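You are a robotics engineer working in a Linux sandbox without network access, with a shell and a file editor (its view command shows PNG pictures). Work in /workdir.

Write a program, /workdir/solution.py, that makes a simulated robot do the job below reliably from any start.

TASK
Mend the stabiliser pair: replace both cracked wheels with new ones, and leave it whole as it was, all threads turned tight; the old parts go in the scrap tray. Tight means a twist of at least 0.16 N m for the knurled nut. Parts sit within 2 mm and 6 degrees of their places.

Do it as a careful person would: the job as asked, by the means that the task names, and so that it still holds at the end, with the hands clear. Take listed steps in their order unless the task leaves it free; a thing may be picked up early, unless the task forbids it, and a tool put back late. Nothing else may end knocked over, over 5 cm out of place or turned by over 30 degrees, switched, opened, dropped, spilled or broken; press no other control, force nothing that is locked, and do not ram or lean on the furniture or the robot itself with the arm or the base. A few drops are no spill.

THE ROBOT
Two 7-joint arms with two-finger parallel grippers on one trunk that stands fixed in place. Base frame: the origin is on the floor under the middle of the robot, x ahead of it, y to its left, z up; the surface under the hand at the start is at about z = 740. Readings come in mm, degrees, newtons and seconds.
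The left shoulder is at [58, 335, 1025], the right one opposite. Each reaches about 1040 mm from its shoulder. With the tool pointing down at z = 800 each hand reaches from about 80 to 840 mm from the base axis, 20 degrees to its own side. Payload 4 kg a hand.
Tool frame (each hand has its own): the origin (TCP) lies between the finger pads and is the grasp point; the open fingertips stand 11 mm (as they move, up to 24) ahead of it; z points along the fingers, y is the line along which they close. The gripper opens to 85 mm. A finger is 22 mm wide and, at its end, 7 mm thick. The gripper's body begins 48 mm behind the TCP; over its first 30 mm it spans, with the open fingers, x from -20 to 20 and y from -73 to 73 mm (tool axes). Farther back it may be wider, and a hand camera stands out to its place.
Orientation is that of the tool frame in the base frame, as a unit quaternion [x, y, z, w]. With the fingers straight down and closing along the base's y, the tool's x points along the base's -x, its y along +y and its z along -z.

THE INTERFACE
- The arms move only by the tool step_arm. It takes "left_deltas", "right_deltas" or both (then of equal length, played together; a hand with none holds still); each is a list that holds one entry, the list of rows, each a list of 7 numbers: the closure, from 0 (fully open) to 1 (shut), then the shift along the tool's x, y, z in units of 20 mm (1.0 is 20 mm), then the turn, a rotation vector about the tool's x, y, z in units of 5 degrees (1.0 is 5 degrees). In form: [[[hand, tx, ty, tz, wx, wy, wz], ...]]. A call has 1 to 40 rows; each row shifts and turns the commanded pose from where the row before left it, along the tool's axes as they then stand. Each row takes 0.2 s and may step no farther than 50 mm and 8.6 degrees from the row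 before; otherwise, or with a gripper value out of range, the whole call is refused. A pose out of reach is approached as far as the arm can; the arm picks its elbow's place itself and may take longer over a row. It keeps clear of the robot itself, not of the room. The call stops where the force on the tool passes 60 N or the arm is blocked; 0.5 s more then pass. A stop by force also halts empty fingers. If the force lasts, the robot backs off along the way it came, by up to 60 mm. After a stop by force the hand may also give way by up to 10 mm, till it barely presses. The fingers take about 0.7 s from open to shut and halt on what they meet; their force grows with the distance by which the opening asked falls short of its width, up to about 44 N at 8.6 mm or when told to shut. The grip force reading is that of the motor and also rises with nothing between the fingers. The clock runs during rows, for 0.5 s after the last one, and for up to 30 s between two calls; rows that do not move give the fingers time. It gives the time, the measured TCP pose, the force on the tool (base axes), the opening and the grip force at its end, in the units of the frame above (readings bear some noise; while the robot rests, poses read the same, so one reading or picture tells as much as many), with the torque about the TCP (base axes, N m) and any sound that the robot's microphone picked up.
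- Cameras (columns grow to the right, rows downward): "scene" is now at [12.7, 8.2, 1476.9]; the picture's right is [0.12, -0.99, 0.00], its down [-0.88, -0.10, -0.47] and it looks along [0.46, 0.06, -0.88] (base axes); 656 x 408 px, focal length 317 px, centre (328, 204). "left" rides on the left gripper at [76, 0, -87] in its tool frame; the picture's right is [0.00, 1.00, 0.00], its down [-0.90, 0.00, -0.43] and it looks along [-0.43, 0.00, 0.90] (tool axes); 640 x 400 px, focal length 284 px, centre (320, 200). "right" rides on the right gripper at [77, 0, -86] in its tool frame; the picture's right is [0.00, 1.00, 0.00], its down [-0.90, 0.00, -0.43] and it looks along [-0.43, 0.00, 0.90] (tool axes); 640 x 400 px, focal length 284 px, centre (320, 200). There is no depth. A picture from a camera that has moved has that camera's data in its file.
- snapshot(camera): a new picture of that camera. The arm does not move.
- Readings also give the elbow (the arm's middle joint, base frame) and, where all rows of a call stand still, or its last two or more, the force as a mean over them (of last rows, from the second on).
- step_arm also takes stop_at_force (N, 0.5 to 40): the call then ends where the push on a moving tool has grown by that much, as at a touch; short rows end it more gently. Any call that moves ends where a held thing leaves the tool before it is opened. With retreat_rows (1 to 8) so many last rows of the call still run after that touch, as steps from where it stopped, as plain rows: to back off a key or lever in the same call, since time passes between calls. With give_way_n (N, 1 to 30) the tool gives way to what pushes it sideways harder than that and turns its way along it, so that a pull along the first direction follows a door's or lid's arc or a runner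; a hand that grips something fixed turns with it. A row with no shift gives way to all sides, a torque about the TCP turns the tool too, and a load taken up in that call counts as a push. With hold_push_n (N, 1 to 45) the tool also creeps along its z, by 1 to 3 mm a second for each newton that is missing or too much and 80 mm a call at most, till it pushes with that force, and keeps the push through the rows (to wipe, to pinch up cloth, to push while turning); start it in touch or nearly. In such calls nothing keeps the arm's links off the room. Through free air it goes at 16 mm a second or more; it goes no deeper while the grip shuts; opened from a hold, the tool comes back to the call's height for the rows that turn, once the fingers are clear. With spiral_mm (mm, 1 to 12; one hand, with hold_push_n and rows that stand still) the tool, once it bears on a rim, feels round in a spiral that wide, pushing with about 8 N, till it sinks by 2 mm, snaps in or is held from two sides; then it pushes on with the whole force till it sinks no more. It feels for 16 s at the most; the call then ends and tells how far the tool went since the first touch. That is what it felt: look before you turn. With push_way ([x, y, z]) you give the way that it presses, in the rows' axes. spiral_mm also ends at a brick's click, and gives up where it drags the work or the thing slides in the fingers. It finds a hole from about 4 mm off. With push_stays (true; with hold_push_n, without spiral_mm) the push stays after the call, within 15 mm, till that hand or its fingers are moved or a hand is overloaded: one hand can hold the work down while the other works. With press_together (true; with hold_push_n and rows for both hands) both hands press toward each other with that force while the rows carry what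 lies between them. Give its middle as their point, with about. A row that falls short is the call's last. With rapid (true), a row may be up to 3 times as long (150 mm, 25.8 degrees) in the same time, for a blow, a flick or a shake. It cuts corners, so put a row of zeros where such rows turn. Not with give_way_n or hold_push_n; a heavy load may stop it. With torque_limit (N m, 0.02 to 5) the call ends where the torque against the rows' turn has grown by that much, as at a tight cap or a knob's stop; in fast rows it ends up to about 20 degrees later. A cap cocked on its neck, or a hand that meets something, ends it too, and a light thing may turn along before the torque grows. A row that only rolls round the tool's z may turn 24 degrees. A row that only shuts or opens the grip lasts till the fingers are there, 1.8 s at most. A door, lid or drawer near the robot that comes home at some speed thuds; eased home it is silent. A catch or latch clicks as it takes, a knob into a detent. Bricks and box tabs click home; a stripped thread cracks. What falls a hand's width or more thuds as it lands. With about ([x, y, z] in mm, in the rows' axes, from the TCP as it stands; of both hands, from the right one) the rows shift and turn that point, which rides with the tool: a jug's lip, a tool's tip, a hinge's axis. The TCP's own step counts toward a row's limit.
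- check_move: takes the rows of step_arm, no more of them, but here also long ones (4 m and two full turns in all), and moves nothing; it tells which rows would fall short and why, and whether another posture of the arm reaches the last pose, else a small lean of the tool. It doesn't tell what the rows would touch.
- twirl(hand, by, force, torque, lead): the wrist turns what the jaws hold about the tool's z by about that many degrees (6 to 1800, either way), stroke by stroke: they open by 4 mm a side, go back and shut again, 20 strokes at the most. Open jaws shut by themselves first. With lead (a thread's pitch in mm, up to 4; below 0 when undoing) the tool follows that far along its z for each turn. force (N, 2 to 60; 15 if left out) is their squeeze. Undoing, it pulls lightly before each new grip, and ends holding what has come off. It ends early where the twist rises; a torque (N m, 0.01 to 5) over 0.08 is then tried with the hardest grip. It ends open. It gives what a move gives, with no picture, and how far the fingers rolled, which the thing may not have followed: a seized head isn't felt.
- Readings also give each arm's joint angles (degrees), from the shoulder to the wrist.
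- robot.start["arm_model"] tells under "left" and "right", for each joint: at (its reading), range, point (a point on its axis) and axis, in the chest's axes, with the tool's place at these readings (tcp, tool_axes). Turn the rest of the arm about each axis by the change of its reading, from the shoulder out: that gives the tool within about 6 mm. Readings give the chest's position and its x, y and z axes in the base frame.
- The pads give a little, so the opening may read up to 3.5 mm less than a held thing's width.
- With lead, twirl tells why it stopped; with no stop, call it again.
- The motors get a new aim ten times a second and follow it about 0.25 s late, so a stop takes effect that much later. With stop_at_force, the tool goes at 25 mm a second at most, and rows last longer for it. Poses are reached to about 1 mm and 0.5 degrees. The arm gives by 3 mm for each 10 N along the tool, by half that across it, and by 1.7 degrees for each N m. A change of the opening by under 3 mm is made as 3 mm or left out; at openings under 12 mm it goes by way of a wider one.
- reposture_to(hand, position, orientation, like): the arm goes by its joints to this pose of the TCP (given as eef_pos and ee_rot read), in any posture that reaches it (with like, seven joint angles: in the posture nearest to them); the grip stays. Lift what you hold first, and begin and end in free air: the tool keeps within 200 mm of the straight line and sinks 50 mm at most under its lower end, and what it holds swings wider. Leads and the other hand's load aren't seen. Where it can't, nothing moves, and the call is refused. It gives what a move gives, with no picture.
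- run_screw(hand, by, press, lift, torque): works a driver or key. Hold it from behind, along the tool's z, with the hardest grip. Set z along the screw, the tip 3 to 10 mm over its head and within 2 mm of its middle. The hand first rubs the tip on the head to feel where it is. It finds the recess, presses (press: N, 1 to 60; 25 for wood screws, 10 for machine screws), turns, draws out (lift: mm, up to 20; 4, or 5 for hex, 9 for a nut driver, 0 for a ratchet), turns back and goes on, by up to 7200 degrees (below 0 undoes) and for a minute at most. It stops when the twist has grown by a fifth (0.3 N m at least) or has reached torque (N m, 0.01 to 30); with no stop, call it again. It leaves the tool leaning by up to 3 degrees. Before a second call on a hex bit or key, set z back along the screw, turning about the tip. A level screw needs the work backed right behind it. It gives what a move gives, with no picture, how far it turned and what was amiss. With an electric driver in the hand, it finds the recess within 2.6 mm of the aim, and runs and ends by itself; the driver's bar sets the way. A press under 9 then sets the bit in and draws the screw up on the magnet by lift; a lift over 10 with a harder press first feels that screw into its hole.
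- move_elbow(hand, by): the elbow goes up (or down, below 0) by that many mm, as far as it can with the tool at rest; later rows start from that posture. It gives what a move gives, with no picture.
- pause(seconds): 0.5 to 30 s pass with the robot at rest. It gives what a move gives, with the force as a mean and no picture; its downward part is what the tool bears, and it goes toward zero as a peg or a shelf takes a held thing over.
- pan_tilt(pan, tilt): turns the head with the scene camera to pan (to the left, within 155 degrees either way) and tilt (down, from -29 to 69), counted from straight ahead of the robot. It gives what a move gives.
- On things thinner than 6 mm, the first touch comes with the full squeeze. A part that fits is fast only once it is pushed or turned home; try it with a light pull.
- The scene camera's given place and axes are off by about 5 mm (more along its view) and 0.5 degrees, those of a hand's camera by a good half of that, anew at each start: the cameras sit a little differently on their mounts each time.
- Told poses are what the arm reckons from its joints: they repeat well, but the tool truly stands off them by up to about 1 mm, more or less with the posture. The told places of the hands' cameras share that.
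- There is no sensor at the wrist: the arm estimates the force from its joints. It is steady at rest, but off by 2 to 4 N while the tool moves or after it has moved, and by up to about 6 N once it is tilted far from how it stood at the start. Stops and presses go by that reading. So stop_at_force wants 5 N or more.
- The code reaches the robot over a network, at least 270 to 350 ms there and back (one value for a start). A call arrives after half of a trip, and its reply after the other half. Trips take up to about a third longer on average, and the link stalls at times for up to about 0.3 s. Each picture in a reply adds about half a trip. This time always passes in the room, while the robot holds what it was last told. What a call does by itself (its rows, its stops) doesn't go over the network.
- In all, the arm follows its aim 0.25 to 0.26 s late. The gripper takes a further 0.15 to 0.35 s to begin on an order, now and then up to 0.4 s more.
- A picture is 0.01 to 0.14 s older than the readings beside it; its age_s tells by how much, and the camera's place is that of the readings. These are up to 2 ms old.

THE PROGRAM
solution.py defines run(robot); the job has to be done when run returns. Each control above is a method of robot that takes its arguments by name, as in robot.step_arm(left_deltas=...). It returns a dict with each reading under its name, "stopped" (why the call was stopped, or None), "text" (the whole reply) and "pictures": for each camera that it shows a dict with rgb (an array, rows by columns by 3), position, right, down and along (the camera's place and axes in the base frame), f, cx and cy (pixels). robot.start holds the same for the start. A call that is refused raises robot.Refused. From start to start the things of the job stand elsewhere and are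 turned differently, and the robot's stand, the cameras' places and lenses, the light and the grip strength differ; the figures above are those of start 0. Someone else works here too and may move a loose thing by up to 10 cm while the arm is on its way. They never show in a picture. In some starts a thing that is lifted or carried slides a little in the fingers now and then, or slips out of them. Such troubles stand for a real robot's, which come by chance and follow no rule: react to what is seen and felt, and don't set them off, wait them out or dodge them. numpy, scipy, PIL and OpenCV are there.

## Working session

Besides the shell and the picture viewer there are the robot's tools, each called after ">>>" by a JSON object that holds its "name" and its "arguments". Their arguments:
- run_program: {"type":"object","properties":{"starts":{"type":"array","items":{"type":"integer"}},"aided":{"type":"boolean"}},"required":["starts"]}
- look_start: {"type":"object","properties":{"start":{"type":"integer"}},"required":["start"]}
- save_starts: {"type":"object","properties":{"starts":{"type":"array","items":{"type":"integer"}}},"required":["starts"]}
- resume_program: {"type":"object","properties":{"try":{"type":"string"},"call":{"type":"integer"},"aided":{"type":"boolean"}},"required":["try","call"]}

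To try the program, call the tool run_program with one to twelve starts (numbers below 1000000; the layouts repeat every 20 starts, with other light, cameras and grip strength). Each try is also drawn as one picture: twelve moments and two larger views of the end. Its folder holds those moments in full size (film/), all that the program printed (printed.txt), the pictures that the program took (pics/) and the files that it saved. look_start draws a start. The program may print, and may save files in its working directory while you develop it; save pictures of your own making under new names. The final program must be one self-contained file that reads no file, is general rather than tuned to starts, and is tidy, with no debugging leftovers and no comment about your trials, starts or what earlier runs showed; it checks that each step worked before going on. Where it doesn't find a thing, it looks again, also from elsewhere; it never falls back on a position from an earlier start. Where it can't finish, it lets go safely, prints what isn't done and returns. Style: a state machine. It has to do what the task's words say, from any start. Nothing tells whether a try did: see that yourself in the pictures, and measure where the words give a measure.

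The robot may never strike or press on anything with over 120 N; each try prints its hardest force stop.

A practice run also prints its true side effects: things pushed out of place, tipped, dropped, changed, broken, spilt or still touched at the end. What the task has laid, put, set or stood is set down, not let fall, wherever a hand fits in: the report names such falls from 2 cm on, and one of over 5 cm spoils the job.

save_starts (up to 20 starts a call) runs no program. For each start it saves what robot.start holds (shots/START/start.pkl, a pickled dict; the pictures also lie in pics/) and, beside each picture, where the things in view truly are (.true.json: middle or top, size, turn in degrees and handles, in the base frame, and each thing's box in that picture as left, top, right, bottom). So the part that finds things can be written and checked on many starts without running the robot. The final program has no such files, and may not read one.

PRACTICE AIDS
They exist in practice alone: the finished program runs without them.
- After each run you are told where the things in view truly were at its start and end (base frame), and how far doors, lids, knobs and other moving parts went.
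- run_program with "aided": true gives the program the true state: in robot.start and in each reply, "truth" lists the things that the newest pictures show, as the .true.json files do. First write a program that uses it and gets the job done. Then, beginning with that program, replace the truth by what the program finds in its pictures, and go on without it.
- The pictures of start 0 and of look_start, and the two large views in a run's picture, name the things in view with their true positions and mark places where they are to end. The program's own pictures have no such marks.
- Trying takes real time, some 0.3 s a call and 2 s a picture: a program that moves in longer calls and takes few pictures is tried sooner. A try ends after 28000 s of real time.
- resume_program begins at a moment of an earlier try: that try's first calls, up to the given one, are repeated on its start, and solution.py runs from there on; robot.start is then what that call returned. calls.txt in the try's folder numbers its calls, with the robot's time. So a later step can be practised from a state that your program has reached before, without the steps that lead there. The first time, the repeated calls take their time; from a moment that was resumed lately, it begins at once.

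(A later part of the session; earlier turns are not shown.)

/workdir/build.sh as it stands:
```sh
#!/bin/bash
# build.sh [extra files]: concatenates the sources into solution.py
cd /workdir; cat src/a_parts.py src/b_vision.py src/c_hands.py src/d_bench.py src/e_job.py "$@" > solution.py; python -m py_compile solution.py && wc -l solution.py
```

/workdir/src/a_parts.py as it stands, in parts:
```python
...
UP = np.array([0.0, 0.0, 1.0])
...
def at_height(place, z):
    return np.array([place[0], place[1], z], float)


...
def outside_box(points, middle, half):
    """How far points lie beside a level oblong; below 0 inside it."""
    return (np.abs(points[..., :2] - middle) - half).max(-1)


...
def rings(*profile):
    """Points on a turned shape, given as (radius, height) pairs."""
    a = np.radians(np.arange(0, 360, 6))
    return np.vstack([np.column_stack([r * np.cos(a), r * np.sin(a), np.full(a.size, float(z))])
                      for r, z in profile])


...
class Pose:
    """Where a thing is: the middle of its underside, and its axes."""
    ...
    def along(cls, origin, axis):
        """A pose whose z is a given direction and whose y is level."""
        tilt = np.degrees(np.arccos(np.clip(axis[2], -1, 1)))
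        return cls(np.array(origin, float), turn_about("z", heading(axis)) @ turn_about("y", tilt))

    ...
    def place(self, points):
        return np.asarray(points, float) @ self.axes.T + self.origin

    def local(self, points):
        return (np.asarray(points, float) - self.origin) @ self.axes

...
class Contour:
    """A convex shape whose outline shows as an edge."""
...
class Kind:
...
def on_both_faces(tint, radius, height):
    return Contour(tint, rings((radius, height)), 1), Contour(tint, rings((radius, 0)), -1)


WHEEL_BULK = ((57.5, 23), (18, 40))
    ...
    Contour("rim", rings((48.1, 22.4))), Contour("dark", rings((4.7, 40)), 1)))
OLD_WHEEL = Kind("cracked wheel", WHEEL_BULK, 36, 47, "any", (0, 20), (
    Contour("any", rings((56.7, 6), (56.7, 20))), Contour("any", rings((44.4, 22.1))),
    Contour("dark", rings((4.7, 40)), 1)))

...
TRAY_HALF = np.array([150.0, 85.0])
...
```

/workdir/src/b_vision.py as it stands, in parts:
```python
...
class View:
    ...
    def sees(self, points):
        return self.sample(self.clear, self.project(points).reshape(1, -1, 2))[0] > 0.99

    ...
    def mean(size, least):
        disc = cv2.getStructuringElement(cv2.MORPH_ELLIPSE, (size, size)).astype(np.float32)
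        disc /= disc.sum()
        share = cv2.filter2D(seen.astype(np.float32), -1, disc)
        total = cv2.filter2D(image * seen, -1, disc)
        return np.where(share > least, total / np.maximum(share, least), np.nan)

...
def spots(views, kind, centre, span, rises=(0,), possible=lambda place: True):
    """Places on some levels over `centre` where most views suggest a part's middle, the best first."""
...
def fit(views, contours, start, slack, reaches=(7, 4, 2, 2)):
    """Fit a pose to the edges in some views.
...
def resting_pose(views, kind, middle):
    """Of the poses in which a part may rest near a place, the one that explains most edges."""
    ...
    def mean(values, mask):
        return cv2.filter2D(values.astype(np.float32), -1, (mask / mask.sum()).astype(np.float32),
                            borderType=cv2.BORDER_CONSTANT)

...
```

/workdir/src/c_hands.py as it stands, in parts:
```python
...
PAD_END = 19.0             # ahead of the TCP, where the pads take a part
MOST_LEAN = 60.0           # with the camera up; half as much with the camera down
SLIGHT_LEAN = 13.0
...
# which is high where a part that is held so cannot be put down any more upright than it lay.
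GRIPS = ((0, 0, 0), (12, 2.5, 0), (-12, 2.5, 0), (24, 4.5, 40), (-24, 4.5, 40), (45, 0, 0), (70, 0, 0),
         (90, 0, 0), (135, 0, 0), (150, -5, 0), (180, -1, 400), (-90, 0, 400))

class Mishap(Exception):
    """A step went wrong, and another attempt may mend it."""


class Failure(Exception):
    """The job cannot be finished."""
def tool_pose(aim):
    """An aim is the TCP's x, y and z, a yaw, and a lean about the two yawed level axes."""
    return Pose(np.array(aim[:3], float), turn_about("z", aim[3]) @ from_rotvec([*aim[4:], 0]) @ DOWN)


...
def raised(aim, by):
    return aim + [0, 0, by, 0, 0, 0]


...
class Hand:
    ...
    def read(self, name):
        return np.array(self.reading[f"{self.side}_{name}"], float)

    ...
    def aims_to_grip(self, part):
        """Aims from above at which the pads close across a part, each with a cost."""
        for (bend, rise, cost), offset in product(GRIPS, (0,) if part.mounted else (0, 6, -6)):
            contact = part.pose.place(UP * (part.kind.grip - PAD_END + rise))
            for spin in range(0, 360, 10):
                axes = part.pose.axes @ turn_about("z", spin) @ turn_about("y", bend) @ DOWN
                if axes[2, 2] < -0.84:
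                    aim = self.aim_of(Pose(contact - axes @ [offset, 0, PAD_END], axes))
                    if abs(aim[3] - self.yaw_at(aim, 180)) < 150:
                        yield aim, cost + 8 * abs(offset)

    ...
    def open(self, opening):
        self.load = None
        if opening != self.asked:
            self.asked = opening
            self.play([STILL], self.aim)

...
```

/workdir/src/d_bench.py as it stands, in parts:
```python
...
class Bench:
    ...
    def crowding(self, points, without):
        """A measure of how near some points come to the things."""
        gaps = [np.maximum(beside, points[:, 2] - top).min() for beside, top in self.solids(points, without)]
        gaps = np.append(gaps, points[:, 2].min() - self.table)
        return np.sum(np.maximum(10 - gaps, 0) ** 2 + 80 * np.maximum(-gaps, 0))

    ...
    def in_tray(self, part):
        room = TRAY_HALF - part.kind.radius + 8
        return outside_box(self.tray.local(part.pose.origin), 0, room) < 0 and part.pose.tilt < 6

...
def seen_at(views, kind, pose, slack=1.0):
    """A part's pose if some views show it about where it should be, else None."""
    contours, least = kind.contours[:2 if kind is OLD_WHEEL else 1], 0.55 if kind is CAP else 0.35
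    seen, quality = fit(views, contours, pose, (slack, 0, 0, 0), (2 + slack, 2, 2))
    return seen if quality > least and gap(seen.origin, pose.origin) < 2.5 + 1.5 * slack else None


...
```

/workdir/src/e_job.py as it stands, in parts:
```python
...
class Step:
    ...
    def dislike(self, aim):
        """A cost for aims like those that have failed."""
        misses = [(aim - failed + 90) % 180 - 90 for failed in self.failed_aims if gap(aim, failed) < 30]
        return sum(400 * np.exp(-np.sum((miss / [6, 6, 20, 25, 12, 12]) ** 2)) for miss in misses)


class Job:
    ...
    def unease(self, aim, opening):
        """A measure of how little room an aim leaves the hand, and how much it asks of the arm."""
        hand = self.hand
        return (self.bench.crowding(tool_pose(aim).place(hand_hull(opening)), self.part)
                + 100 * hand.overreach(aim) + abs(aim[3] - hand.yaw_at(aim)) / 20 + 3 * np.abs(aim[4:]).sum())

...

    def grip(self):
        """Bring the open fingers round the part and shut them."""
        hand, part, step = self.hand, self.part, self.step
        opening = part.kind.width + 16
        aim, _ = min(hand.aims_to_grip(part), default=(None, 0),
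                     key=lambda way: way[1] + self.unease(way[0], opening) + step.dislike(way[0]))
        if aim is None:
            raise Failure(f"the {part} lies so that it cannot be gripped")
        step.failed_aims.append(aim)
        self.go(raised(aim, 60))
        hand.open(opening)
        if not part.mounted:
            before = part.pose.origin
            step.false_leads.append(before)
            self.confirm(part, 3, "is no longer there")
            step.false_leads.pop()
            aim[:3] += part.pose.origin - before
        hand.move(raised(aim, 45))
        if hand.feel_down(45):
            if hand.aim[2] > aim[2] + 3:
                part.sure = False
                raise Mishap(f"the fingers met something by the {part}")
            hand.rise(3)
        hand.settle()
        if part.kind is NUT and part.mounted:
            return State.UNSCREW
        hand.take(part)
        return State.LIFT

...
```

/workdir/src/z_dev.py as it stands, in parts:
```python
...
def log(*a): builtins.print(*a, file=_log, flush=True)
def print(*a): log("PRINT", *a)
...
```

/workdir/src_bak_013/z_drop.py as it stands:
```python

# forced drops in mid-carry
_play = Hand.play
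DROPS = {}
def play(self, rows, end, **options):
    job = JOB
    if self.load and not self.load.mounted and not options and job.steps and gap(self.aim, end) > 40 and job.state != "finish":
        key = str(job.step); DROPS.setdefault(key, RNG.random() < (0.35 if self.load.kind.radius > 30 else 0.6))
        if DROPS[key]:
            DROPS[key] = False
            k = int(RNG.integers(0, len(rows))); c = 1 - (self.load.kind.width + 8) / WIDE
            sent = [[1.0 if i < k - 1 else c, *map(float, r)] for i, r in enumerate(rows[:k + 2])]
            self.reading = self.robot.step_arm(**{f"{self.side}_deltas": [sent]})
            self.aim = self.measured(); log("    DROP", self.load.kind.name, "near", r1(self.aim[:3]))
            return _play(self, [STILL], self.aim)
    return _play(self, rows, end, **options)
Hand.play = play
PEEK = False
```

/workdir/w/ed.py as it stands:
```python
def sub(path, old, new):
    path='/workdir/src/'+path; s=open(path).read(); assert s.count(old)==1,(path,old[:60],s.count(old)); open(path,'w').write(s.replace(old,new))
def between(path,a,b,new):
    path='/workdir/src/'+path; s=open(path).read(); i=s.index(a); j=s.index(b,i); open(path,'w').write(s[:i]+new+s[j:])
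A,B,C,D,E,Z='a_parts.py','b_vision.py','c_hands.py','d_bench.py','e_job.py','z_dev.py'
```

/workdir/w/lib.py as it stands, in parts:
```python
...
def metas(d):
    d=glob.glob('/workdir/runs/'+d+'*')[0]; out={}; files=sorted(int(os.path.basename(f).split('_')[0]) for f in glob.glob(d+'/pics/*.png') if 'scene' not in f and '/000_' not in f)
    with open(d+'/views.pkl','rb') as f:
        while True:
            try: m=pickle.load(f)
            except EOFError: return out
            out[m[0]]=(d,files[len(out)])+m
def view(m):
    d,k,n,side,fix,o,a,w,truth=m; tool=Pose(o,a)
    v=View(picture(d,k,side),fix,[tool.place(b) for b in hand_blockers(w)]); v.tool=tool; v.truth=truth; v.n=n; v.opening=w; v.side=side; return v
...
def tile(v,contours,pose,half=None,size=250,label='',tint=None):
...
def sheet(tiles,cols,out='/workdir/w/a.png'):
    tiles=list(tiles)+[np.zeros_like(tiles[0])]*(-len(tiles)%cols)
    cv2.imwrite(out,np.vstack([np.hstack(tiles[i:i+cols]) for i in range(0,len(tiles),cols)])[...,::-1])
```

View /workdir/w/a.png

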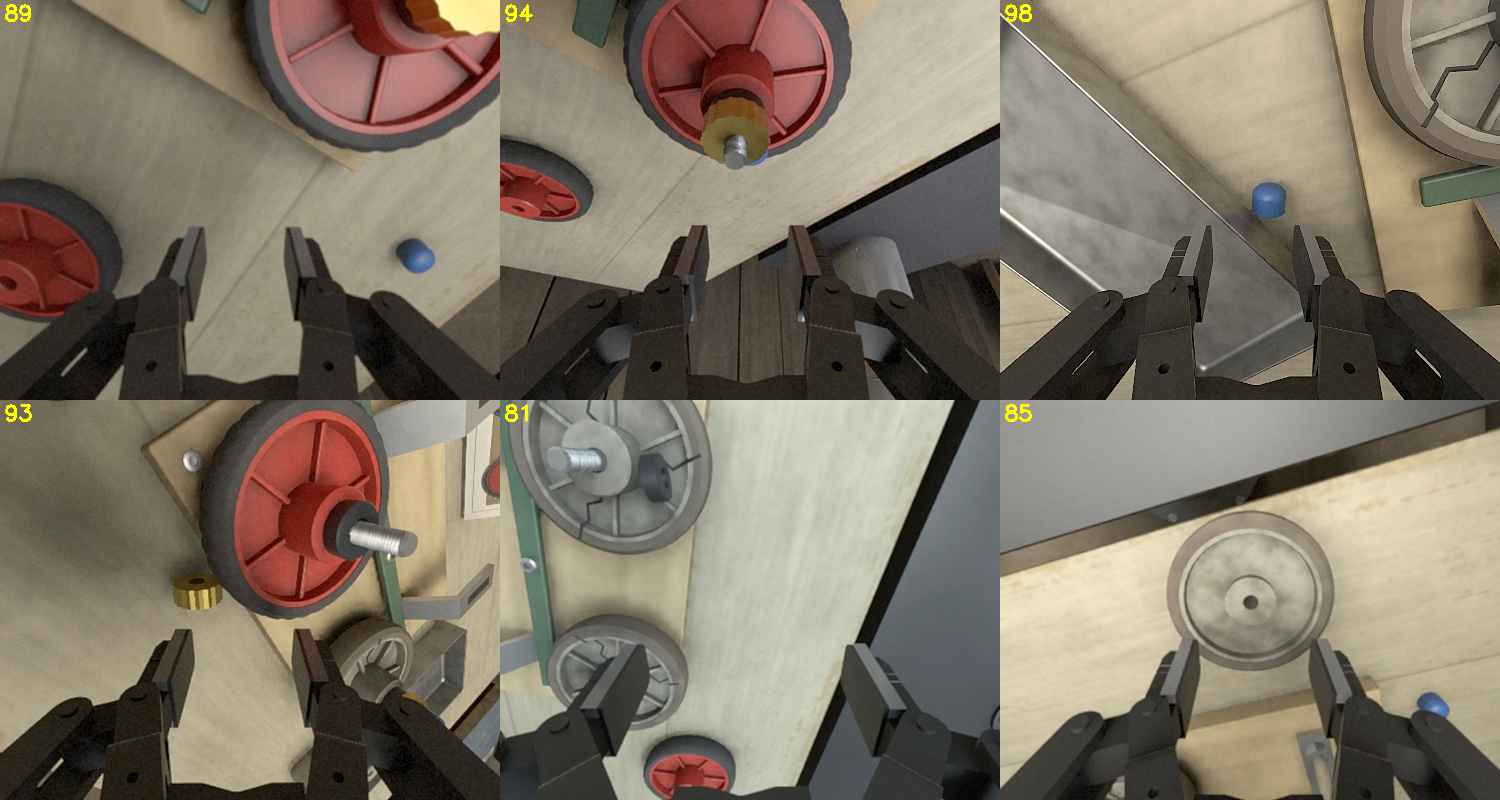

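```bash
cd /workdir; cat > w/t24.py <<'E'
exec(open('/workdir/w/lib.py').read())
tiles=[]
CON=(Contour("any", rings((56.7, 6), (56.7, 20))), Contour("any", rings((44.4, 3.9))), Contour("dark", rings((4.7, 0)), -1), Contour("any", rings((18,0))))
for s in (85,91,96):
    M=metas(f'025_start{s}'); k=0
    for n,m in M.items():
        T=[t for t in m[-1] if t['name']=='cracked wheel' and t.get('tilt')==180]
        if not T: continue
        v=view(m); c=np.array(T[0]['centre'],float); P=Pose.along(c+UP*20,-UP)
        if v.sees(P.place(CON[0].points)).mean()<0.95 or np.linalg.norm(v.place-c)>260: continue
        qs=[round(fit([v],[c_],P,(1,0,0,0),(2,2))[1],2) for c_ in CON[:2]]
        p,q=fit([v],CON,P,(2,0,0,0),(3,2,2))
        tiles.append(tile(v,CON,p,size=330,label=f'{s} {n} q{q:.2f} {qs}')); k+=1
        if k==4: break
sheet(tiles,4)
E
python3 w/t24.py
```

```text
(no output)
```

View /workdir/w/a.png

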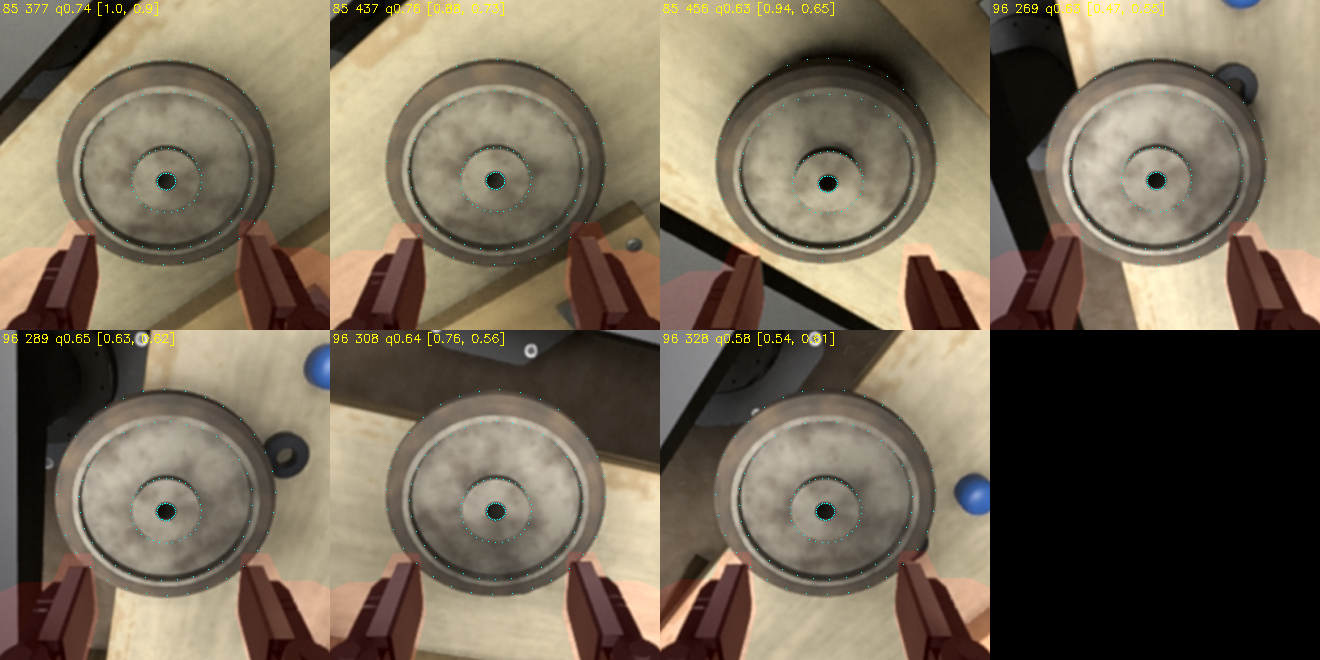

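```bash
cd /workdir; python3 - <<'E'
exec(open('w/ed.py').read())
sub(A,'''OLD_WHEEL = Kind("cracked wheel", WHEEL_BULK, 36, 47, "any", (0, 20), (
    Contour("any", rings((56.7, 6), (56.7, 20))), Contour("any", rings((44.4, 22.1))),
    Contour("dark", rings((4.7, 40)), 1)))''','''OLD_WHEEL = Kind("cracked wheel", WHEEL_BULK, 36, 47, "any", (0, 20, 180, 160), (
    Contour("any", rings((56.7, 6), (56.7, 20))), Contour("any", rings((44.4, 22.1)), 1),
    Contour("any", rings((44.4, 3.9)), -1), *on_both_faces("dark", 4.7, 40)))''')
sub(D,'kind.contours[:2 if kind is OLD_WHEEL else 1]','kind.contours[:3 if kind is OLD_WHEEL else 1]')
sub(D,'''        room = TRAY_HALF - part.kind.radius + 8
        return outside_box(self.tray.local(part.pose.origin), 0, room) < 0 and part.pose.tilt < 6''','''        room = TRAY_HALF - part.kind.radius + 8
        return outside_box(self.tray.local(part.pose.origin), 0, room) < 0 and abs(part.pose.tilt - 90) > 84''')
between(C,'GRIPS = ((0, 0, 0)','\n\nclass Mishap','''AXIAL_GRIPS = ((0, 0, 0), (12, 2.5, 0), (-12, 2.5, 0), (24, 4.5, 40), (-24, 4.5, 40))
WHEEL_GRIPS = (*AXIAL_GRIPS, (180, -23, 0))
SMALL_GRIPS = (*AXIAL_GRIPS, (45, 0, 0), (70, 0, 0), (90, 0, 0), (135, 0, 0), (150, -5, 0),
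               (180, -1, 400), (-90, 0, 400))
''')
sub(C,'''        for (bend, rise, cost), offset in product(GRIPS, (0,) if part.mounted else (0, 6, -6)):''','''        grips = WHEEL_GRIPS if part.kind.bulk is WHEEL_BULK else SMALL_GRIPS
        for (bend, rise, cost), offset in product(grips, (0,) if part.mounted else (0, 6, -6)):''')
sub(C,'MOST_LEAN = 60.0 ','CAMERA = (76, 0, -87)      # in the tool frame\nMOST_LEAN = 60.0 ')
between(E,'    def grip(self):','        step.failed_aims.append(aim)','''    def way_to_grip(self, opening):
        """The easiest aim for gripping the part, from over which the camera also sees it."""
        part = self.part

        def trouble(way):
            aim, cost = way
            sight = np.linspace(part.pose.place(part.kind.middle), tool_pose(raised(aim, 60)).place(CAMERA), 20)
            hidden = not part.mounted and self.bench.crowding(sight[3:], part) > 80
            return cost + 150 * hidden + self.unease(aim, opening) + self.step.dislike(aim)

        aim, _ = min(self.hand.aims_to_grip(part), key=trouble, default=(None, 0))
        if aim is None:
            raise Failure(f"the {part} lies so that it cannot be gripped")
        return aim

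    def grip(self):
        """Bring the open fingers round the part and shut them."""
        hand, part, step = self.hand, self.part, self.step
        opening = part.kind.width + 16
        aim = self.way_to_grip(opening)
''')
E
awk 'length>110' src/[a-e]_*.py
cat > w/t25.py <<'E'
exec(open('/workdir/w/lib.py').read())
# upturned wheels: does the search pick the right pose?
for s in (85,91,96,87,82):
    L=open(f'/workdir/runs/025_start{s}/log.txt').read().split('\n'); M=metas(f'025_start{s}')
    idx=[j for j,l in enumerate(L) if l.startswith('== SEARCH scrap')][:3]
    for i in idx:
        ns=[int(l.split()[0]) for l in L[i:] if 'snapshot' in l][:3]; vs=[view(M[n]) for n in ns]
        T=[t for v in vs for t in v.truth if t['name']=='cracked wheel' and t.get('tilt',0)>20]
        if not T: continue
        c=np.array(T[0]['centre'],float); t0=time.time()
        for sp in islice(spots(vs,OLD_WHEEL,at_height(c,740)+OLD_WHEEL.middle,100,range(0,104,8)),1):
            p,q=resting_pose(vs,OLD_WHEEL,sp); print(s,ns,round(q,2),p.place(UP*20)-c,round(p.tilt),T[0]['tilt'],round(time.time()-t0,1))
E
python3 w/t25.py
```

```text
            sight = np.linspace(part.pose.place(part.kind.middle), tool_pose(raised(aim, 60)).place(CAMERA), 20)
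85 [346, 348, 350] 0.71 [ 0.49 -0.24 -0.01] 179 180 2.5
85 [366, 368, 370] 0.75 [ 0.88 -1.12 -0.3 ] 179 180 2.4
91 [203, 205, 207] 0.83 [-0.18  0.49  0.6 ] 179 180 2.5
91 [222, 224, 226] 0.9 [-0.72  0.03  0.64] 180 180 2.4
91 [241, 243, 245] 0.83 [-0.41  0.73  0.76] 180 180 2.5
96 [258, 260, 262] 0.8 [-0.05 -0.27  2.03] 180 180 2.4
87 [193, 195, 197] 0.81 [-1.64  1.32  0.86] 162 161 2.5
87 [213, 215, 217] 0.84 [-0.97  1.69  0.71] 164 162 2.2
87 [234, 236, 238] 0.89 [-0.16  1.64  1.76] 165 163 2.5
82 [196, 198, 200] 0.87 [-0.55  0.36  0.62] 171 170 2.2
82 [218, 220, 222] 0.83 [-1.32  0.38  0.54] 171 170 2.3
82 [237, 239, 241] 0.83 [-1.56 -0.38  0.82] 171 170 2.4
```

```bash
cd /workdir; python3 - <<'E'
exec(open('w/ed.py').read())
sub(E,'''        part = self.part

        def trouble(way):
            aim, cost = way
            sight = np.linspace(part.pose.place(part.kind.middle), tool_pose(raised(aim, 60)).place(CAMERA), 20)
            hidden = not part.mounted and self.bench.crowding(sight[3:], part) > 80
''','''        part = self.part
        middle = part.pose.place(part.kind.middle)

        def trouble(way):
            aim, cost = way
            sight = np.linspace(middle, tool_pose(raised(aim, 60)).place(CAMERA), 20)[3:]
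            hidden = not part.mounted and self.bench.crowding(sight, part) > 80
''')
E
./build.sh src/z_dev.py src/z_drop.py; awk 'length>110' src/[a-e]_*.py
```

```text
1657 solution.py
```

>>> {"name": "run_program", "arguments": {"starts": [91,87,89,94,85,82,96,83], "aided": true}}

```text
start 91: the program ran to its end; ended at 591 s after 239 calls; force stops 0; side effects: stab worn0 is still touched; stab worn0 was dropped, not set down; picture: runs/026_start91/film.png
truly, at the start (base frame, mm): new red wheel middle [340.0, 282.0, 760.0], turned 149.0 degrees; axle collar middle [395.0, 35.0, 821.0], turned -90.0 degrees; new red wheel middle [687.0, 209.0, 760.0], turned 8.0 degrees; axle collar middle [395.0, -135.0, 821.0], turned -90.0 degrees; knurled nut middle [395.0, 35.0, 832.0], turned -90.0 degrees; end cap middle [395.0, 35.0, 848.0], turned -90.0 degrees; knurled nut middle [395.0, -135.0, 832.0], turned -90.0 degrees; end cap middle [395.0, -135.0, 848.0], turned -90.0 degrees; cracked wheel middle [395.0, 35.0, 796.0], turned -90.0 degrees; cracked wheel middle [395.0, -135.0, 796.0], turned -90.0 degrees; scrap tray top [383.0, -343.0, 744.0], turned -80.0 degrees; scrap tray middle [383.0, -343.0, 758.0], turned -80.0 degrees; leaflet middle [698.0, -131.0, 873.0], turned -91.0 degrees
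truly, at the end (base frame, mm): new red wheel middle [340.0, 282.0, 760.0], turned 149.0 degrees; axle collar middle [332.0, 150.0, 745.0], turned -83.0 degrees; new red wheel middle [687.0, 209.0, 760.0], turned 8.0 degrees; knurled nut middle [270.0, 40.0, 746.0], turned -155.0 degrees; end cap middle [400.0, 144.0, 749.0], turned 96.0 degrees; knurled nut middle [395.0, -135.0, 832.0], turned -90.0 degrees; end cap middle [395.0, -135.0, 848.0], turned -90.0 degrees; cracked wheel middle [177.0, -247.0, 760.0], turned -83.0 degrees; cracked wheel middle [396.0, -135.0, 796.0], turned -90.0 degrees; scrap tray top [384.0, -343.0, 744.0], turned -80.0 degrees; scrap tray middle [384.0, -343.0, 758.0], turned -80.0 degrees
end t 590.9 calls 239 left 5

start 87: the program ran to its end; ended at 1322 s after 378 calls; force stops 0; side effects: stab worn0 on the floor; stab worn0 was dropped, not set down; picture: runs/026_start87/film.png
truly, at the start (base frame, mm): new red wheel middle [345.0, 356.0, 760.0], turned 124.0 degrees; axle collar middle [445.0, 85.0, 821.0], turned -90.0 degrees; new red wheel middle [564.0, 382.0, 760.0], turned -75.0 degrees; axle collar middle [445.0, -85.0, 821.0], turned -90.0 degrees; knurled nut middle [445.0, 85.0, 832.0], turned -90.0 degrees; end cap middle [445.0, 85.0, 848.0], turned -90.0 degrees; knurled nut middle [445.0, -85.0, 832.0], turned -90.0 degrees; end cap middle [445.0, -85.0, 848.0], turned -90.0 degrees; cracked wheel middle [445.0, 85.0, 796.0], turned -90.0 degrees; cracked wheel middle [445.0, -85.0, 796.0], turned -90.0 degrees; scrap tray top [418.0, -379.0, 744.0], turned -90.0 degrees; scrap tray middle [418.0, -379.0, 758.0], turned -90.0 degrees
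truly, at the end (base frame, mm): 
end t 1321.8 calls 378 left 5

start 89: the program ran to its end; ended at 1405 s after 577 calls; force stops 0; side effects: none; picture: runs/026_start89/film.png
truly, at the start (base frame, mm): new red wheel middle [502.0, 398.0, 760.0], turned 91.0 degrees; axle collar middle [595.0, 85.0, 821.0], turned -90.0 degrees; new red wheel middle [701.0, 314.0, 760.0], turned 113.0 degrees; axle collar middle [595.0, -85.0, 821.0], turned -90.0 degrees; knurled nut middle [595.0, 85.0, 832.0], turned -90.0 degrees; end cap middle [595.0, 85.0, 848.0], turned -90.0 degrees; knurled nut middle [595.0, -85.0, 832.0], turned -90.0 degrees; end cap middle [595.0, -85.0, 848.0], turned -90.0 degrees; cracked wheel middle [595.0, 85.0, 796.0], turned -90.0 degrees; cracked wheel middle [595.0, -85.0, 796.0], turned -90.0 degrees; scrap tray top [582.0, -329.0, 744.0], turned -75.0 degrees; scrap tray middle [582.0, -329.0, 758.0], turned -75.0 degrees
truly, at the end (base frame, mm): new red wheel middle [596.0, 85.0, 796.0], turned 75.0 degrees; new red wheel middle [701.0, 314.0, 760.0], turned 113.0 degrees; knurled nut middle [595.0, 85.0, 822.0], turned 20.0 degrees; end cap middle [596.0, 199.0, 749.0], turned -54.0 degrees; knurled nut middle [595.0, -85.0, 832.0], turned -90.0 degrees; end cap middle [595.0, -85.0, 848.0], turned -90.0 degrees; cracked wheel middle [521.0, -353.0, 764.0], turned 0.0 degrees; cracked wheel middle [595.0, -85.0, 796.0], turned -90.0 degrees; scrap tray top [583.0, -335.0, 744.0], turned -73.0 degrees; scrap tray middle [583.0, -335.0, 758.0], turned -73.0 degrees
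end t 1404.4 calls 577 left 2

start 94: the program ran to its end; ended at 1596 s after 728 calls; force stops 0; side effects: none; picture: runs/026_start94/film.png
truly, at the start (base frame, mm): new red wheel middle [303.0, 385.0, 760.0], turned 142.0 degrees; axle collar middle [395.0, 185.0, 821.0], turned -90.0 degrees; new red wheel middle [485.0, 429.0, 760.0], turned -106.0 degrees; knurled nut middle [395.0, 185.0, 832.0], turned -90.0 degrees; end cap middle [395.0, 185.0, 848.0], turned -90.0 degrees; knurled nut middle [395.0, 15.0, 832.0], turned -90.0 degrees; end cap middle [395.0, 15.0, 848.0], turned -90.0 degrees; cracked wheel middle [395.0, 185.0, 796.0], turned -90.0 degrees; cracked wheel middle [395.0, 15.0, 796.0], turned -90.0 degrees; scrap tray top [447.0, -250.0, 744.0], turned -104.0 degrees; scrap tray middle [447.0, -250.0, 758.0], turned -104.0 degrees; leaflet middle [718.0, 222.0, 873.0], turned -89.0 degrees
truly, at the end (base frame, mm): new red wheel middle [395.0, 184.0, 796.0], turned 108.0 degrees; axle collar middle [395.0, 184.0, 821.0], turned 94.0 degrees; new red wheel middle [485.0, 429.0, 760.0], turned -106.0 degrees; knurled nut middle [395.0, 185.0, 832.0], turned 20.0 degrees; end cap middle [395.0, 185.0, 848.0], turned 11.0 degrees; knurled nut middle [395.0, 15.0, 832.0], turned -90.0 degrees; end cap middle [395.0, 15.0, 848.0], turned -90.0 degrees; cracked wheel middle [384.0, -235.0, 764.0], turned -133.0 degrees; cracked wheel middle [395.0, 15.0, 796.0], turned -90.0 degrees; scrap tray top [447.0, -250.0, 744.0], turned -104.0 degrees; scrap tray middle [447.0, -250.0, 758.0], turned -104.0 degrees; leaflet middle [718.0, 222.0, 873.0], turned -89.0 degrees
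end t 1595.9 calls 728 left 0

start 85: the program ran to its end; ended at 1761 s after 827 calls; force stops 0; side effects: none; picture: runs/026_start85/film.png
truly, at the start (base frame, mm): new red wheel middle [338.0, 433.0, 760.0], turned -124.0 degrees; axle collar middle [395.0, 135.0, 821.0], turned -90.0 degrees; new red wheel middle [566.0, 384.0, 760.0], turned -22.0 degrees; axle collar middle [395.0, -35.0, 821.0], turned -90.0 degrees; knurled nut middle [395.0, 135.0, 832.0], turned -90.0 degrees; end cap middle [395.0, 135.0, 848.0], turned -90.0 degrees; knurled nut middle [395.0, -35.0, 832.0], turned -90.0 degrees; end cap middle [395.0, -35.0, 848.0], turned -90.0 degrees; cracked wheel middle [395.0, 135.0, 796.0], turned -90.0 degrees; cracked wheel middle [395.0, -35.0, 796.0], turned -90.0 degrees; scrap tray top [511.0, -324.0, 744.0], turned -77.0 degrees; scrap tray middle [511.0, -324.0, 758.0], turned -77.0 degrees; leaflet middle [738.0, 46.0, 873.0], turned -79.0 degrees
truly, at the end (base frame, mm): new red wheel middle [395.0, 135.0, 796.0], turned -177.0 degrees; axle collar middle [553.0, 168.0, 767.0], turned 89.0 degrees; new red wheel middle [566.0, 384.0, 760.0], turned -22.0 degrees; knurled nut middle [395.0, 135.0, 832.0], turned 11.0 degrees; end cap middle [395.0, 135.0, 848.0], turned 125.0 degrees; knurled nut middle [395.0, -35.0, 832.0], turned -90.0 degrees; end cap middle [395.0, -35.0, 848.0], turned -90.0 degrees; cracked wheel middle [449.0, -339.0, 764.0], turned -143.0 degrees; cracked wheel middle [395.0, -35.0, 796.0], turned -90.0 degrees; scrap tray top [511.0, -324.0, 744.0], turned -77.0 degrees; scrap tray middle [511.0, -324.0, 758.0], turned -77.0 degrees
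end t 1760.6 calls 827 left 0

start 82: the program ran to its end; ended at 779 s after 377 calls; force stops 0; side effects: none; picture: runs/026_start82/film.png
truly, at the start (base frame, mm): new red wheel middle [371.0, 270.0, 760.0], turned 176.0 degrees; axle collar middle [495.0, 85.0, 821.0], turned -90.0 degrees; new red wheel middle [608.0, 271.0, 760.0], turned 60.0 degrees; axle collar middle [495.0, -85.0, 821.0], turned -90.0 degrees; knurled nut middle [495.0, 85.0, 832.0], turned -90.0 degrees; end cap middle [495.0, 85.0, 848.0], turned -90.0 degrees; knurled nut middle [495.0, -85.0, 832.0], turned -90.0 degrees; end cap middle [495.0, -85.0, 848.0], turned -90.0 degrees; cracked wheel middle [495.0, 85.0, 796.0], turned -90.0 degrees; cracked wheel middle [495.0, -85.0, 796.0], turned -90.0 degrees; scrap tray top [515.0, -302.0, 744.0], turned -78.0 degrees; scrap tray middle [515.0, -302.0, 758.0], turned -78.0 degrees
truly, at the end (base frame, mm): new red wheel middle [371.0, 270.0, 760.0], turned 176.0 degrees; new red wheel middle [608.0, 271.0, 760.0], turned 60.0 degrees; knurled nut middle [495.0, 85.0, 832.0], turned -90.0 degrees; end cap middle [495.0, 85.0, 848.0], turned -90.0 degrees; knurled nut middle [495.0, -85.0, 832.0], turned -90.0 degrees; end cap middle [466.0, -83.0, 805.0], turned -92.0 degrees; cracked wheel middle [495.0, 85.0, 796.0], turned -90.0 degrees; cracked wheel middle [495.0, -85.0, 796.0], turned -90.0 degrees; scrap tray top [515.0, -302.0, 744.0], turned -78.0 degrees; scrap tray middle [515.0, -302.0, 758.0], turned -78.0 degrees
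end t 778.4 calls 377 left 8

start 96: the program ran to its end; ended at 1853 s after 843 calls; force stops 0; side effects: none; picture: runs/026_start96/film.png
truly, at the start (base frame, mm): new red wheel middle [433.0, 309.0, 760.0], turned -75.0 degrees; axle collar middle [445.0, 85.0, 821.0], turned -90.0 degrees; new red wheel middle [614.0, 283.0, 760.0], turned 175.0 degrees; axle collar middle [445.0, -85.0, 821.0], turned -90.0 degrees; knurled nut middle [445.0, 85.0, 832.0], turned -90.0 degrees; end cap middle [445.0, 85.0, 848.0], turned -90.0 degrees; knurled nut middle [445.0, -85.0, 832.0], turned -90.0 degrees; end cap middle [445.0, -85.0, 848.0], turned -90.0 degrees; cracked wheel middle [445.0, 85.0, 796.0], turned -90.0 degrees; cracked wheel middle [445.0, -85.0, 796.0], turned -90.0 degrees; scrap tray top [473.0, -351.0, 744.0], turned -94.0 degrees; scrap tray middle [473.0, -351.0, 758.0], turned -94.0 degrees
truly, at the end (base frame, mm): 
end t 1852.9 calls 843 left 0

start 83: the program ran to its end; ended at 1770 s after 803 calls; force stops 0; side effects: none; picture: runs/026_start83/film.png
truly, at the start (base frame, mm): new red wheel middle [362.0, 234.0, 760.0], turned 162.0 degrees; axle collar middle [445.0, 35.0, 821.0], turned -90.0 degrees; new red wheel middle [593.0, 265.0, 760.0], turned 62.0 degrees; axle collar middle [445.0, -135.0, 821.0], turned -90.0 degrees; knurled nut middle [445.0, 35.0, 832.0], turned -90.0 degrees; end cap middle [445.0, 35.0, 848.0], turned -90.0 degrees; knurled nut middle [445.0, -135.0, 832.0], turned -90.0 degrees; end cap middle [445.0, -135.0, 848.0], turned -90.0 degrees; cracked wheel middle [445.0, 35.0, 796.0], turned -90.0 degrees; cracked wheel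 middle [445.0, -135.0, 796.0], turned -90.0 degrees; scrap tray top [521.0, -360.0, 744.0], turned -107.0 degrees; scrap tray middle [521.0, -360.0, 758.0], turned -107.0 degrees
truly, at the end (base frame, mm): new red wheel middle [362.0, 234.0, 760.0], turned 162.0 degrees; new red wheel middle [445.0, -135.0, 796.0], turned 14.0 degrees; knurled nut middle [445.0, 35.0, 832.0], turned -90.0 degrees; end cap middle [445.0, 35.0, 848.0], turned -90.0 degrees; knurled nut middle [445.0, -135.0, 832.0], turned -19.0 degrees; end cap middle [445.0, -135.0, 848.0], turned 124.0 degrees; cracked wheel middle [445.0, 35.0, 796.0], turned -90.0 degrees; cracked wheel middle [583.0, -375.0, 764.0], turned -125.0 degrees; scrap tray top [521.0, -360.0, 744.0], turned -107.0 degrees; scrap tray middle [521.0, -360.0, 758.0], turned -107.0 degrees
end t 1770.1 calls 803 left 0
```

```bash
cd /workdir; for d in runs/026_start*; do echo "== ${d:14}: drops $(grep -c '  DROP' $d/log.txt)"; grep -E "PRINT|  DROP|FOUND" $d/log.txt | grep -v -E 'Not done|slipped out' | cut -c1-130 | tail -12; done
```

```text
== 82: drops 1
    DROP end cap near [401.6, -81.3, 894.2]
    FOUND end cap  at [465.0, -83.7, 805.1] tilt 90 TRUE off [1.0, 0.7, -0.1] tilt 90
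PRINT Grip: the end cap of the right axle is no longer there.
    FOUND end cap  at [465.1, -83.1, 804.7] tilt 90 TRUE off [0.9, 0.1, 0.3] tilt 90
PRINT Grip: the end cap of the right axle is no longer there.
PRINT Search: the end cap of the right axle is nowhere in view.
== 83: drops 9
    FOUND knurled nut  at [327.4, -79.3, 755.9] tilt 90 TRUE off [-0.4, 0.3, -0.9] tilt 90
PRINT Lift: the knurled nut of the right axle is held askew and is put down first.
    FOUND knurled nut  at [324.2, -78.1, 746.9] tilt 0 TRUE off [-0.2, 0.1, -0.9] tilt 0
    FOUND knurled nut  at [328.2, -77.6, 746.9] tilt 0 TRUE off [-0.2, -0.4, -0.9] tilt 0
    DROP end cap near [415.8, -135.8, 896.7]
    FOUND end cap  at [293.4, -86.6, 750.4] tilt 180 TRUE off [-0.4, -0.4, -0.4] tilt 180
PRINT Lift: the end cap of the right axle is held askew and is put down first.
    FOUND end cap  at [325.2, -136.9, 751.9] tilt 90 TRUE off [-1.2, -0.1, -0.9] tilt 90
PRINT Lift: the end cap of the right axle is held askew and is put down first.
    FOUND end cap  at [323.1, -128.2, 750.4] tilt 0 TRUE off [-1.1, 0.2, -1.4] tilt 0
    DROP end cap near [446.4, -135.2, 893.9]
    FOUND end cap  at [308.1, -165.0, 750.4] tilt 0 TRUE off [-1.1, 0.0, -1.4] tilt 0
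== 85: drops 9
    DROP knurled nut near [394.9, 128.0, 892.8]
    FOUND knurled nut  at [350.0, 115.5, 803.7] tilt 0 TRUE off [0.0, 0.5, 1.3] tilt 2
    DROP end cap near [395.7, 203.1, 893.0]
    FOUND end cap  at [452.6, 219.7, 749.7] tilt 90 TRUE off [-0.6, 1.3, 1.3] tilt 90
PRINT Lift: the end cap of the left axle is held askew and is put down first.
    FOUND end cap  at [396.6, 256.7, 748.2] tilt 0 TRUE off [-0.6, 0.3, 0.8] tilt 0
    DROP end cap near [395.7, 133.0, 891.7]
    FOUND end cap  at [387.4, 167.9, 804.6] tilt 148 TRUE off [-0.4, 1.1, 0.4] tilt 147
PRINT Lift: the end cap of the left axle is held askew and is put down first.
    FOUND end cap  at [398.6, 252.2, 749.7] tilt 90 TRUE off [-0.6, 0.8, 1.3] tilt 90
PRINT Lift: the end cap of the left axle is held askew and is put down first.
    FOUND end cap  at [392.0, 258.3, 748.2] tilt 0 TRUE off [-1.0, 0.7, 0.8] tilt 0
== 87: drops 2
    DROP knurled nut near [337.0, 81.2, 893.3]
    FOUND knurled nut  at [378.6, 49.7, 745.7] tilt 0 TRUE off [0.4, 0.3, 0.3] tilt 180
    DROP cracked wheel near [387.2, -184.3, 915.3]
    FOUND cracked wheel  at [423.2, -46.9, 824.5] tilt 167
PRINT Grip: the cracked wheel of the left axle is no longer there.
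    FOUND cracked wheel  at [414.2, -34.0, 848.4] tilt 22
PRINT Grip: the cracked wheel of the left axle is no longer there.
    FOUND cracked wheel  at [259.1, -323.5, 805.5] tilt 146
PRINT Grip: the cracked wheel of the left axle lies so that it cannot be gripped.
== 89: drops 6
PRINT Grip: the axle collar of the left axle is no longer there.
    FOUND axle collar  at [570.7, 103.1, 796.8] tilt 0 TRUE off [0.3, -0.1, 2.2] tilt 0
PRINT Lift: the axle collar of the left axle is held askew and is put down first.
    DROP axle collar near [595.3, 85.6, 891.5]
    FOUND axle collar  at [570.6, 220.7, 743.7] tilt 0 TRUE off [0.4, 0.3, 1.3] tilt 0
    DROP knurled nut near [521.7, 81.7, 892.6]
    FOUND knurled nut  at [525.8, 85.5, 744.7] tilt 0 TRUE off [-0.8, 0.5, 1.3] tilt 0
    DROP knurled nut near [557.1, 80.9, 893.9]
    FOUND knurled nut  at [481.8, 76.9, 748.1] tilt 19 TRUE off [0.2, 0.1, -2.1] tilt 180
PRINT Lift: the knurled nut of the left axle is held askew and is put down first.
PRINT Tighten: the fingers missed the knurled nut.
PRINT Search: the knurled nut of the left axle is nowhere in view.
== 91: drops 2
    FOUND end cap  at [365.8, 133.3, 750.0] tilt 90 TRUE off [-0.8, -0.3, 1.0] tilt 90
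    DROP cracked wheel near [348.9, -197.6, 914.0]
    FOUND cracked wheel  at [174.5, -246.5, 759.0] tilt 180 TRUE off [0.5, 0.5, 1.0] tilt 180
PRINT Grip: the right arm did not get where it was sent.
PRINT Grip: the right arm did not get where it was sent.
PRINT Grip: the right arm did not get where it was sent.
PRINT Grip: the right arm did not get where it was sent.
PRINT Grip: the right arm did not get where it was sent.
PRINT Grip: the right arm did not get where it was sent.
PRINT Grip: the right arm did not get where it was sent.
PRINT Grip: the right arm did not get where it was sent.
PRINT Grip: the right arm did not get where it was sent.
== 94: drops 6
PRINT Lift: the knurled nut of the left axle is held askew and is put down first.
    FOUND knurled nut  at [391.6, 489.0, 754.2] tilt 90 TRUE off [1.4, 0.0, 0.8] tilt 90
PRINT Lift: the knurled nut of the left axle is held askew and is put down first.
    FOUND knurled nut  at [450.9, 301.1, 745.2] tilt 0 TRUE off [1.1, -1.1, 0.8] tilt 0
    DROP end cap near [394.1, 185.3, 893.9]
    FOUND end cap  at [386.8, 211.9, 805.4] tilt 90 TRUE off [1.2, -0.9, -0.4] tilt 90
PRINT Lift: the end cap of the left axle is held askew and is put down first.
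    FOUND end cap  at [392.7, 301.4, 748.7] tilt 0 TRUE off [1.3, -0.4, 0.3] tilt 0
    DROP end cap near [392.7, 255.0, 892.7]
    FOUND end cap  at [393.0, 412.2, 750.2] tilt 90 TRUE off [1.0, -0.2, 0.8] tilt 90
PRINT Lift: the end cap of the left axle is held askew and is put down first.
    FOUND end cap  at [392.4, 295.2, 748.7] tilt 0 TRUE off [0.6, -1.2, 0.3] tilt 0
== 96: drops 9
PRINT Lift: the knurled nut of the left axle is held askew and is put down first.
    FOUND knurled nut  at [314.7, 90.8, 754.9] tilt 90
PRINT Lift: the knurled nut of the left axle is held askew and is put down first.
    FOUND knurled nut  at [321.0, 114.7, 745.9] tilt 0
PRINT Grip: the end cap of the left axle is no longer there.
    FOUND end cap  at [450.4, 180.1, 749.4] tilt 0
    DROP end cap near [448.0, 137.4, 895.2]
    FOUND end cap  at [440.4, 301.5, 750.9] tilt 90
PRINT Lift: the end cap of the left axle is held askew and is put down first.
    FOUND end cap  at [444.9, 209.9, 749.4] tilt 0
    DROP end cap near [445.3, 147.2, 894.2]
    FOUND end cap  at [329.7, 353.7, 749.4] tilt 0
```

```bash
cd /workdir; for s in 85 89; do echo "=== $s"; n=$(grep -n "== GRIP fit the axle collar" runs/026_start$s/log.txt | head -1 | cut -d: -f1); tail -n +$n runs/026_start$s/log.txt | grep -E "^==|SEEN|SLID|FOUND|PRINT|DROP|TWIST" | grep -v -E "CHOOSE|RECOVER" | head -34 | cut -c1-150; done
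```

```text
=== 85
== GRIP fit the axle collar of the left axle t 643.1
    SEEN grip axle collar True q 0.97 shift [-0.2, 0.2] at [456.7, 248.9, 743.7] tilt 0 TRUE off [-0.7, 0.1, 1.3] tilt 0
PRINT Grip: the fingers missed the axle collar.
== SEARCH fit the axle collar of the left axle t 661.3
    FOUND axle collar  at [549.9, 233.0, 743.7] tilt 0 TRUE off [0.1, 1.0, 1.3] tilt 0
== GRIP fit the axle collar of the left axle t 676.2
    SEEN grip axle collar True q 0.81 shift [1.3, -0.6] at [551.2, 232.4, 743.7] tilt 0 TRUE off [-1.2, 1.6, 1.3] tilt 0
== LIFT fit the axle collar of the left axle t 701.2
== SLIDE_ON fit the axle collar of the left axle t 702.4
    DROP axle collar near [485.1, 235.0, 896.1]
PRINT Slide_on: the axle collar slipped out of the fingers.
== SEARCH fit the axle collar of the left axle t 710.3
    FOUND axle collar  at [580.9, 267.0, 743.7] tilt 0 TRUE off [0.1, 1.0, 1.3] tilt 0
== GRIP fit the axle collar of the left axle t 728.5
    SEEN grip axle collar True q 0.8 shift [0.9, -0.5] at [581.9, 266.5, 743.7] tilt 0 TRUE off [-0.9, 1.5, 1.3] tilt 0
== LIFT fit the axle collar of the left axle t 764.1
== SLIDE_ON fit the axle collar of the left axle t 765.4
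    DROP axle collar near [517.3, 270.7, 897.6]
PRINT Slide_on: the axle collar slipped out of the fingers.
== SEARCH fit the axle collar of the left axle t 773.3
    FOUND axle collar  at [527.5, 267.0, 751.7] tilt 90 TRUE off [-0.5, 1.0, 1.3] tilt 90
== GRIP fit the axle collar of the left axle t 791.2
    SEEN grip axle collar True q 0.64 shift [-0.3, 0.0] at [527.3, 267.1, 751.7] tilt 90 TRUE off [-0.3, 0.9, 1.3] tilt 90
== LIFT fit the axle collar of the left axle t 823.2
PRINT Lift: the axle collar of the left axle is held askew and is put down first.
== PARK fit the axle collar of the left axle t 824.5
== SEARCH fit the axle collar of the left axle t 844.7
    FOUND axle collar  at [454.4, 248.5, 743.7] tilt 0 TRUE off [-0.4, 0.5, 1.3] tilt 0
== GRIP fit the axle collar of the left axle t 861.8
    SEEN grip axle collar True q 0.98 shift [-0.3, 0.6] at [454.2, 249.0, 743.7] tilt 0 TRUE off [-0.2, -0.0, 1.3] tilt 0
== LIFT fit the axle collar of the left axle t 898.6
== SLIDE_ON fit the axle collar of the left axle t 899.9
    SLID axle collar True 6.0
    SLID axle collar True -0.2
=== 89
== GRIP fit the axle collar of the left axle t 587.4
    SEEN grip axle collar True q 0.88 shift [-0.2, -0.0] at [535.0, 199.9, 743.7] tilt 0 TRUE off [-0.0, 0.1, 1.3] tilt 0
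== LIFT fit the axle collar of the left axle t 604.1
== SLIDE_ON fit the axle collar of the left axle t 605.5
    DROP axle collar near [595.0, 85.2, 893.0]
PRINT Slide_on: the axle collar slipped out of the fingers.
== SEARCH fit the axle collar of the left axle t 614.1
    SEEN search axle collar False q 0.02 shift [0.6, 0.0] at [595.9, 84.6, 819.7] tilt 0 TRUE off [-24.9, 18.4, -20.7] tilt 0
    FOUND axle collar  at [570.8, 102.8, 796.5] tilt 0 TRUE off [0.2, 0.2, 2.5] tilt 0
== GRIP fit the axle collar of the left axle t 626.7
    SEEN grip axle collar False q 0.22 shift [-0.3, 0.7] at [570.6, 103.5, 796.5] tilt 0 TRUE off [0.4, -0.5, 2.5] tilt 0
PRINT Grip: the axle collar of the left axle is no longer there.
== SEARCH fit the axle collar of the left axle t 650.5
    SEEN search axle collar False q 0.03 shift [0.6, -1.3] at [595.9, 83.3, 819.7] tilt 0 TRUE off [-24.9, 19.7, -20.7] tilt 0
    FOUND axle collar  at [570.7, 103.1, 796.8] tilt 0 TRUE off [0.3, -0.1, 2.2] tilt 0
== GRIP fit the axle collar of the left axle t 668.4
    SEEN grip axle collar True q 0.72 shift [0.2, 0.2] at [570.9, 103.3, 796.8] tilt 0 TRUE off [0.1, -0.3, 2.2] tilt 0
== LIFT fit the axle collar of the left axle t 704.3
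PRINT Lift: the axle collar of the left axle is held askew and is put down first.
== PARK fit the axle collar of the left axle t 705.6
    SEEN park axle collar True q 0.98 shift [0.5, -1.8] at [536.1, 198.8, 743.7] tilt 0 TRUE off [-0.1, 0.2, 1.3] tilt 0
== GRIP fit the axle collar of the left axle t 727.4
    SEEN grip axle collar True q 0.8 shift [-0.3, 0.6] at [535.8, 199.4, 743.7] tilt 0 TRUE off [0.2, -0.4, 1.3] tilt 0
== LIFT fit the axle collar of the left axle t 742.9
== SLIDE_ON fit the axle collar of the left axle t 744.1
    DROP axle collar near [595.3, 85.6, 891.5]
PRINT Slide_on: the axle collar slipped out of the fingers.
== SEARCH fit the axle collar of the left axle t 750.8
    SEEN search axle collar False q 0.04 shift [1.1, 3.0] at [596.3, 87.6, 819.7] tilt 0 TRUE off [-25.3, 133.4, -74.7] tilt 0
    SEEN search axle collar False q 0.07 shift [3.1, -0.3] at [598.3, 84.3, 819.7] tilt 0 TRUE off [-27.3, 136.7, -74.7] tilt 0
    FOUND axle collar  at [570.6, 220.7, 743.7] tilt 0 TRUE off [0.4, 0.3, 1.3] tilt 0
== GRIP fit the axle collar of the left axle t 795.0
    SEEN grip axle collar True q 0.95 shift [0.5, 0.4] at [571.1, 221.1, 743.7] tilt 0 TRUE off [-0.1, -0.1, 1.3] tilt 0
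== LIFT fit the axle collar of the left axle t 829.5
```

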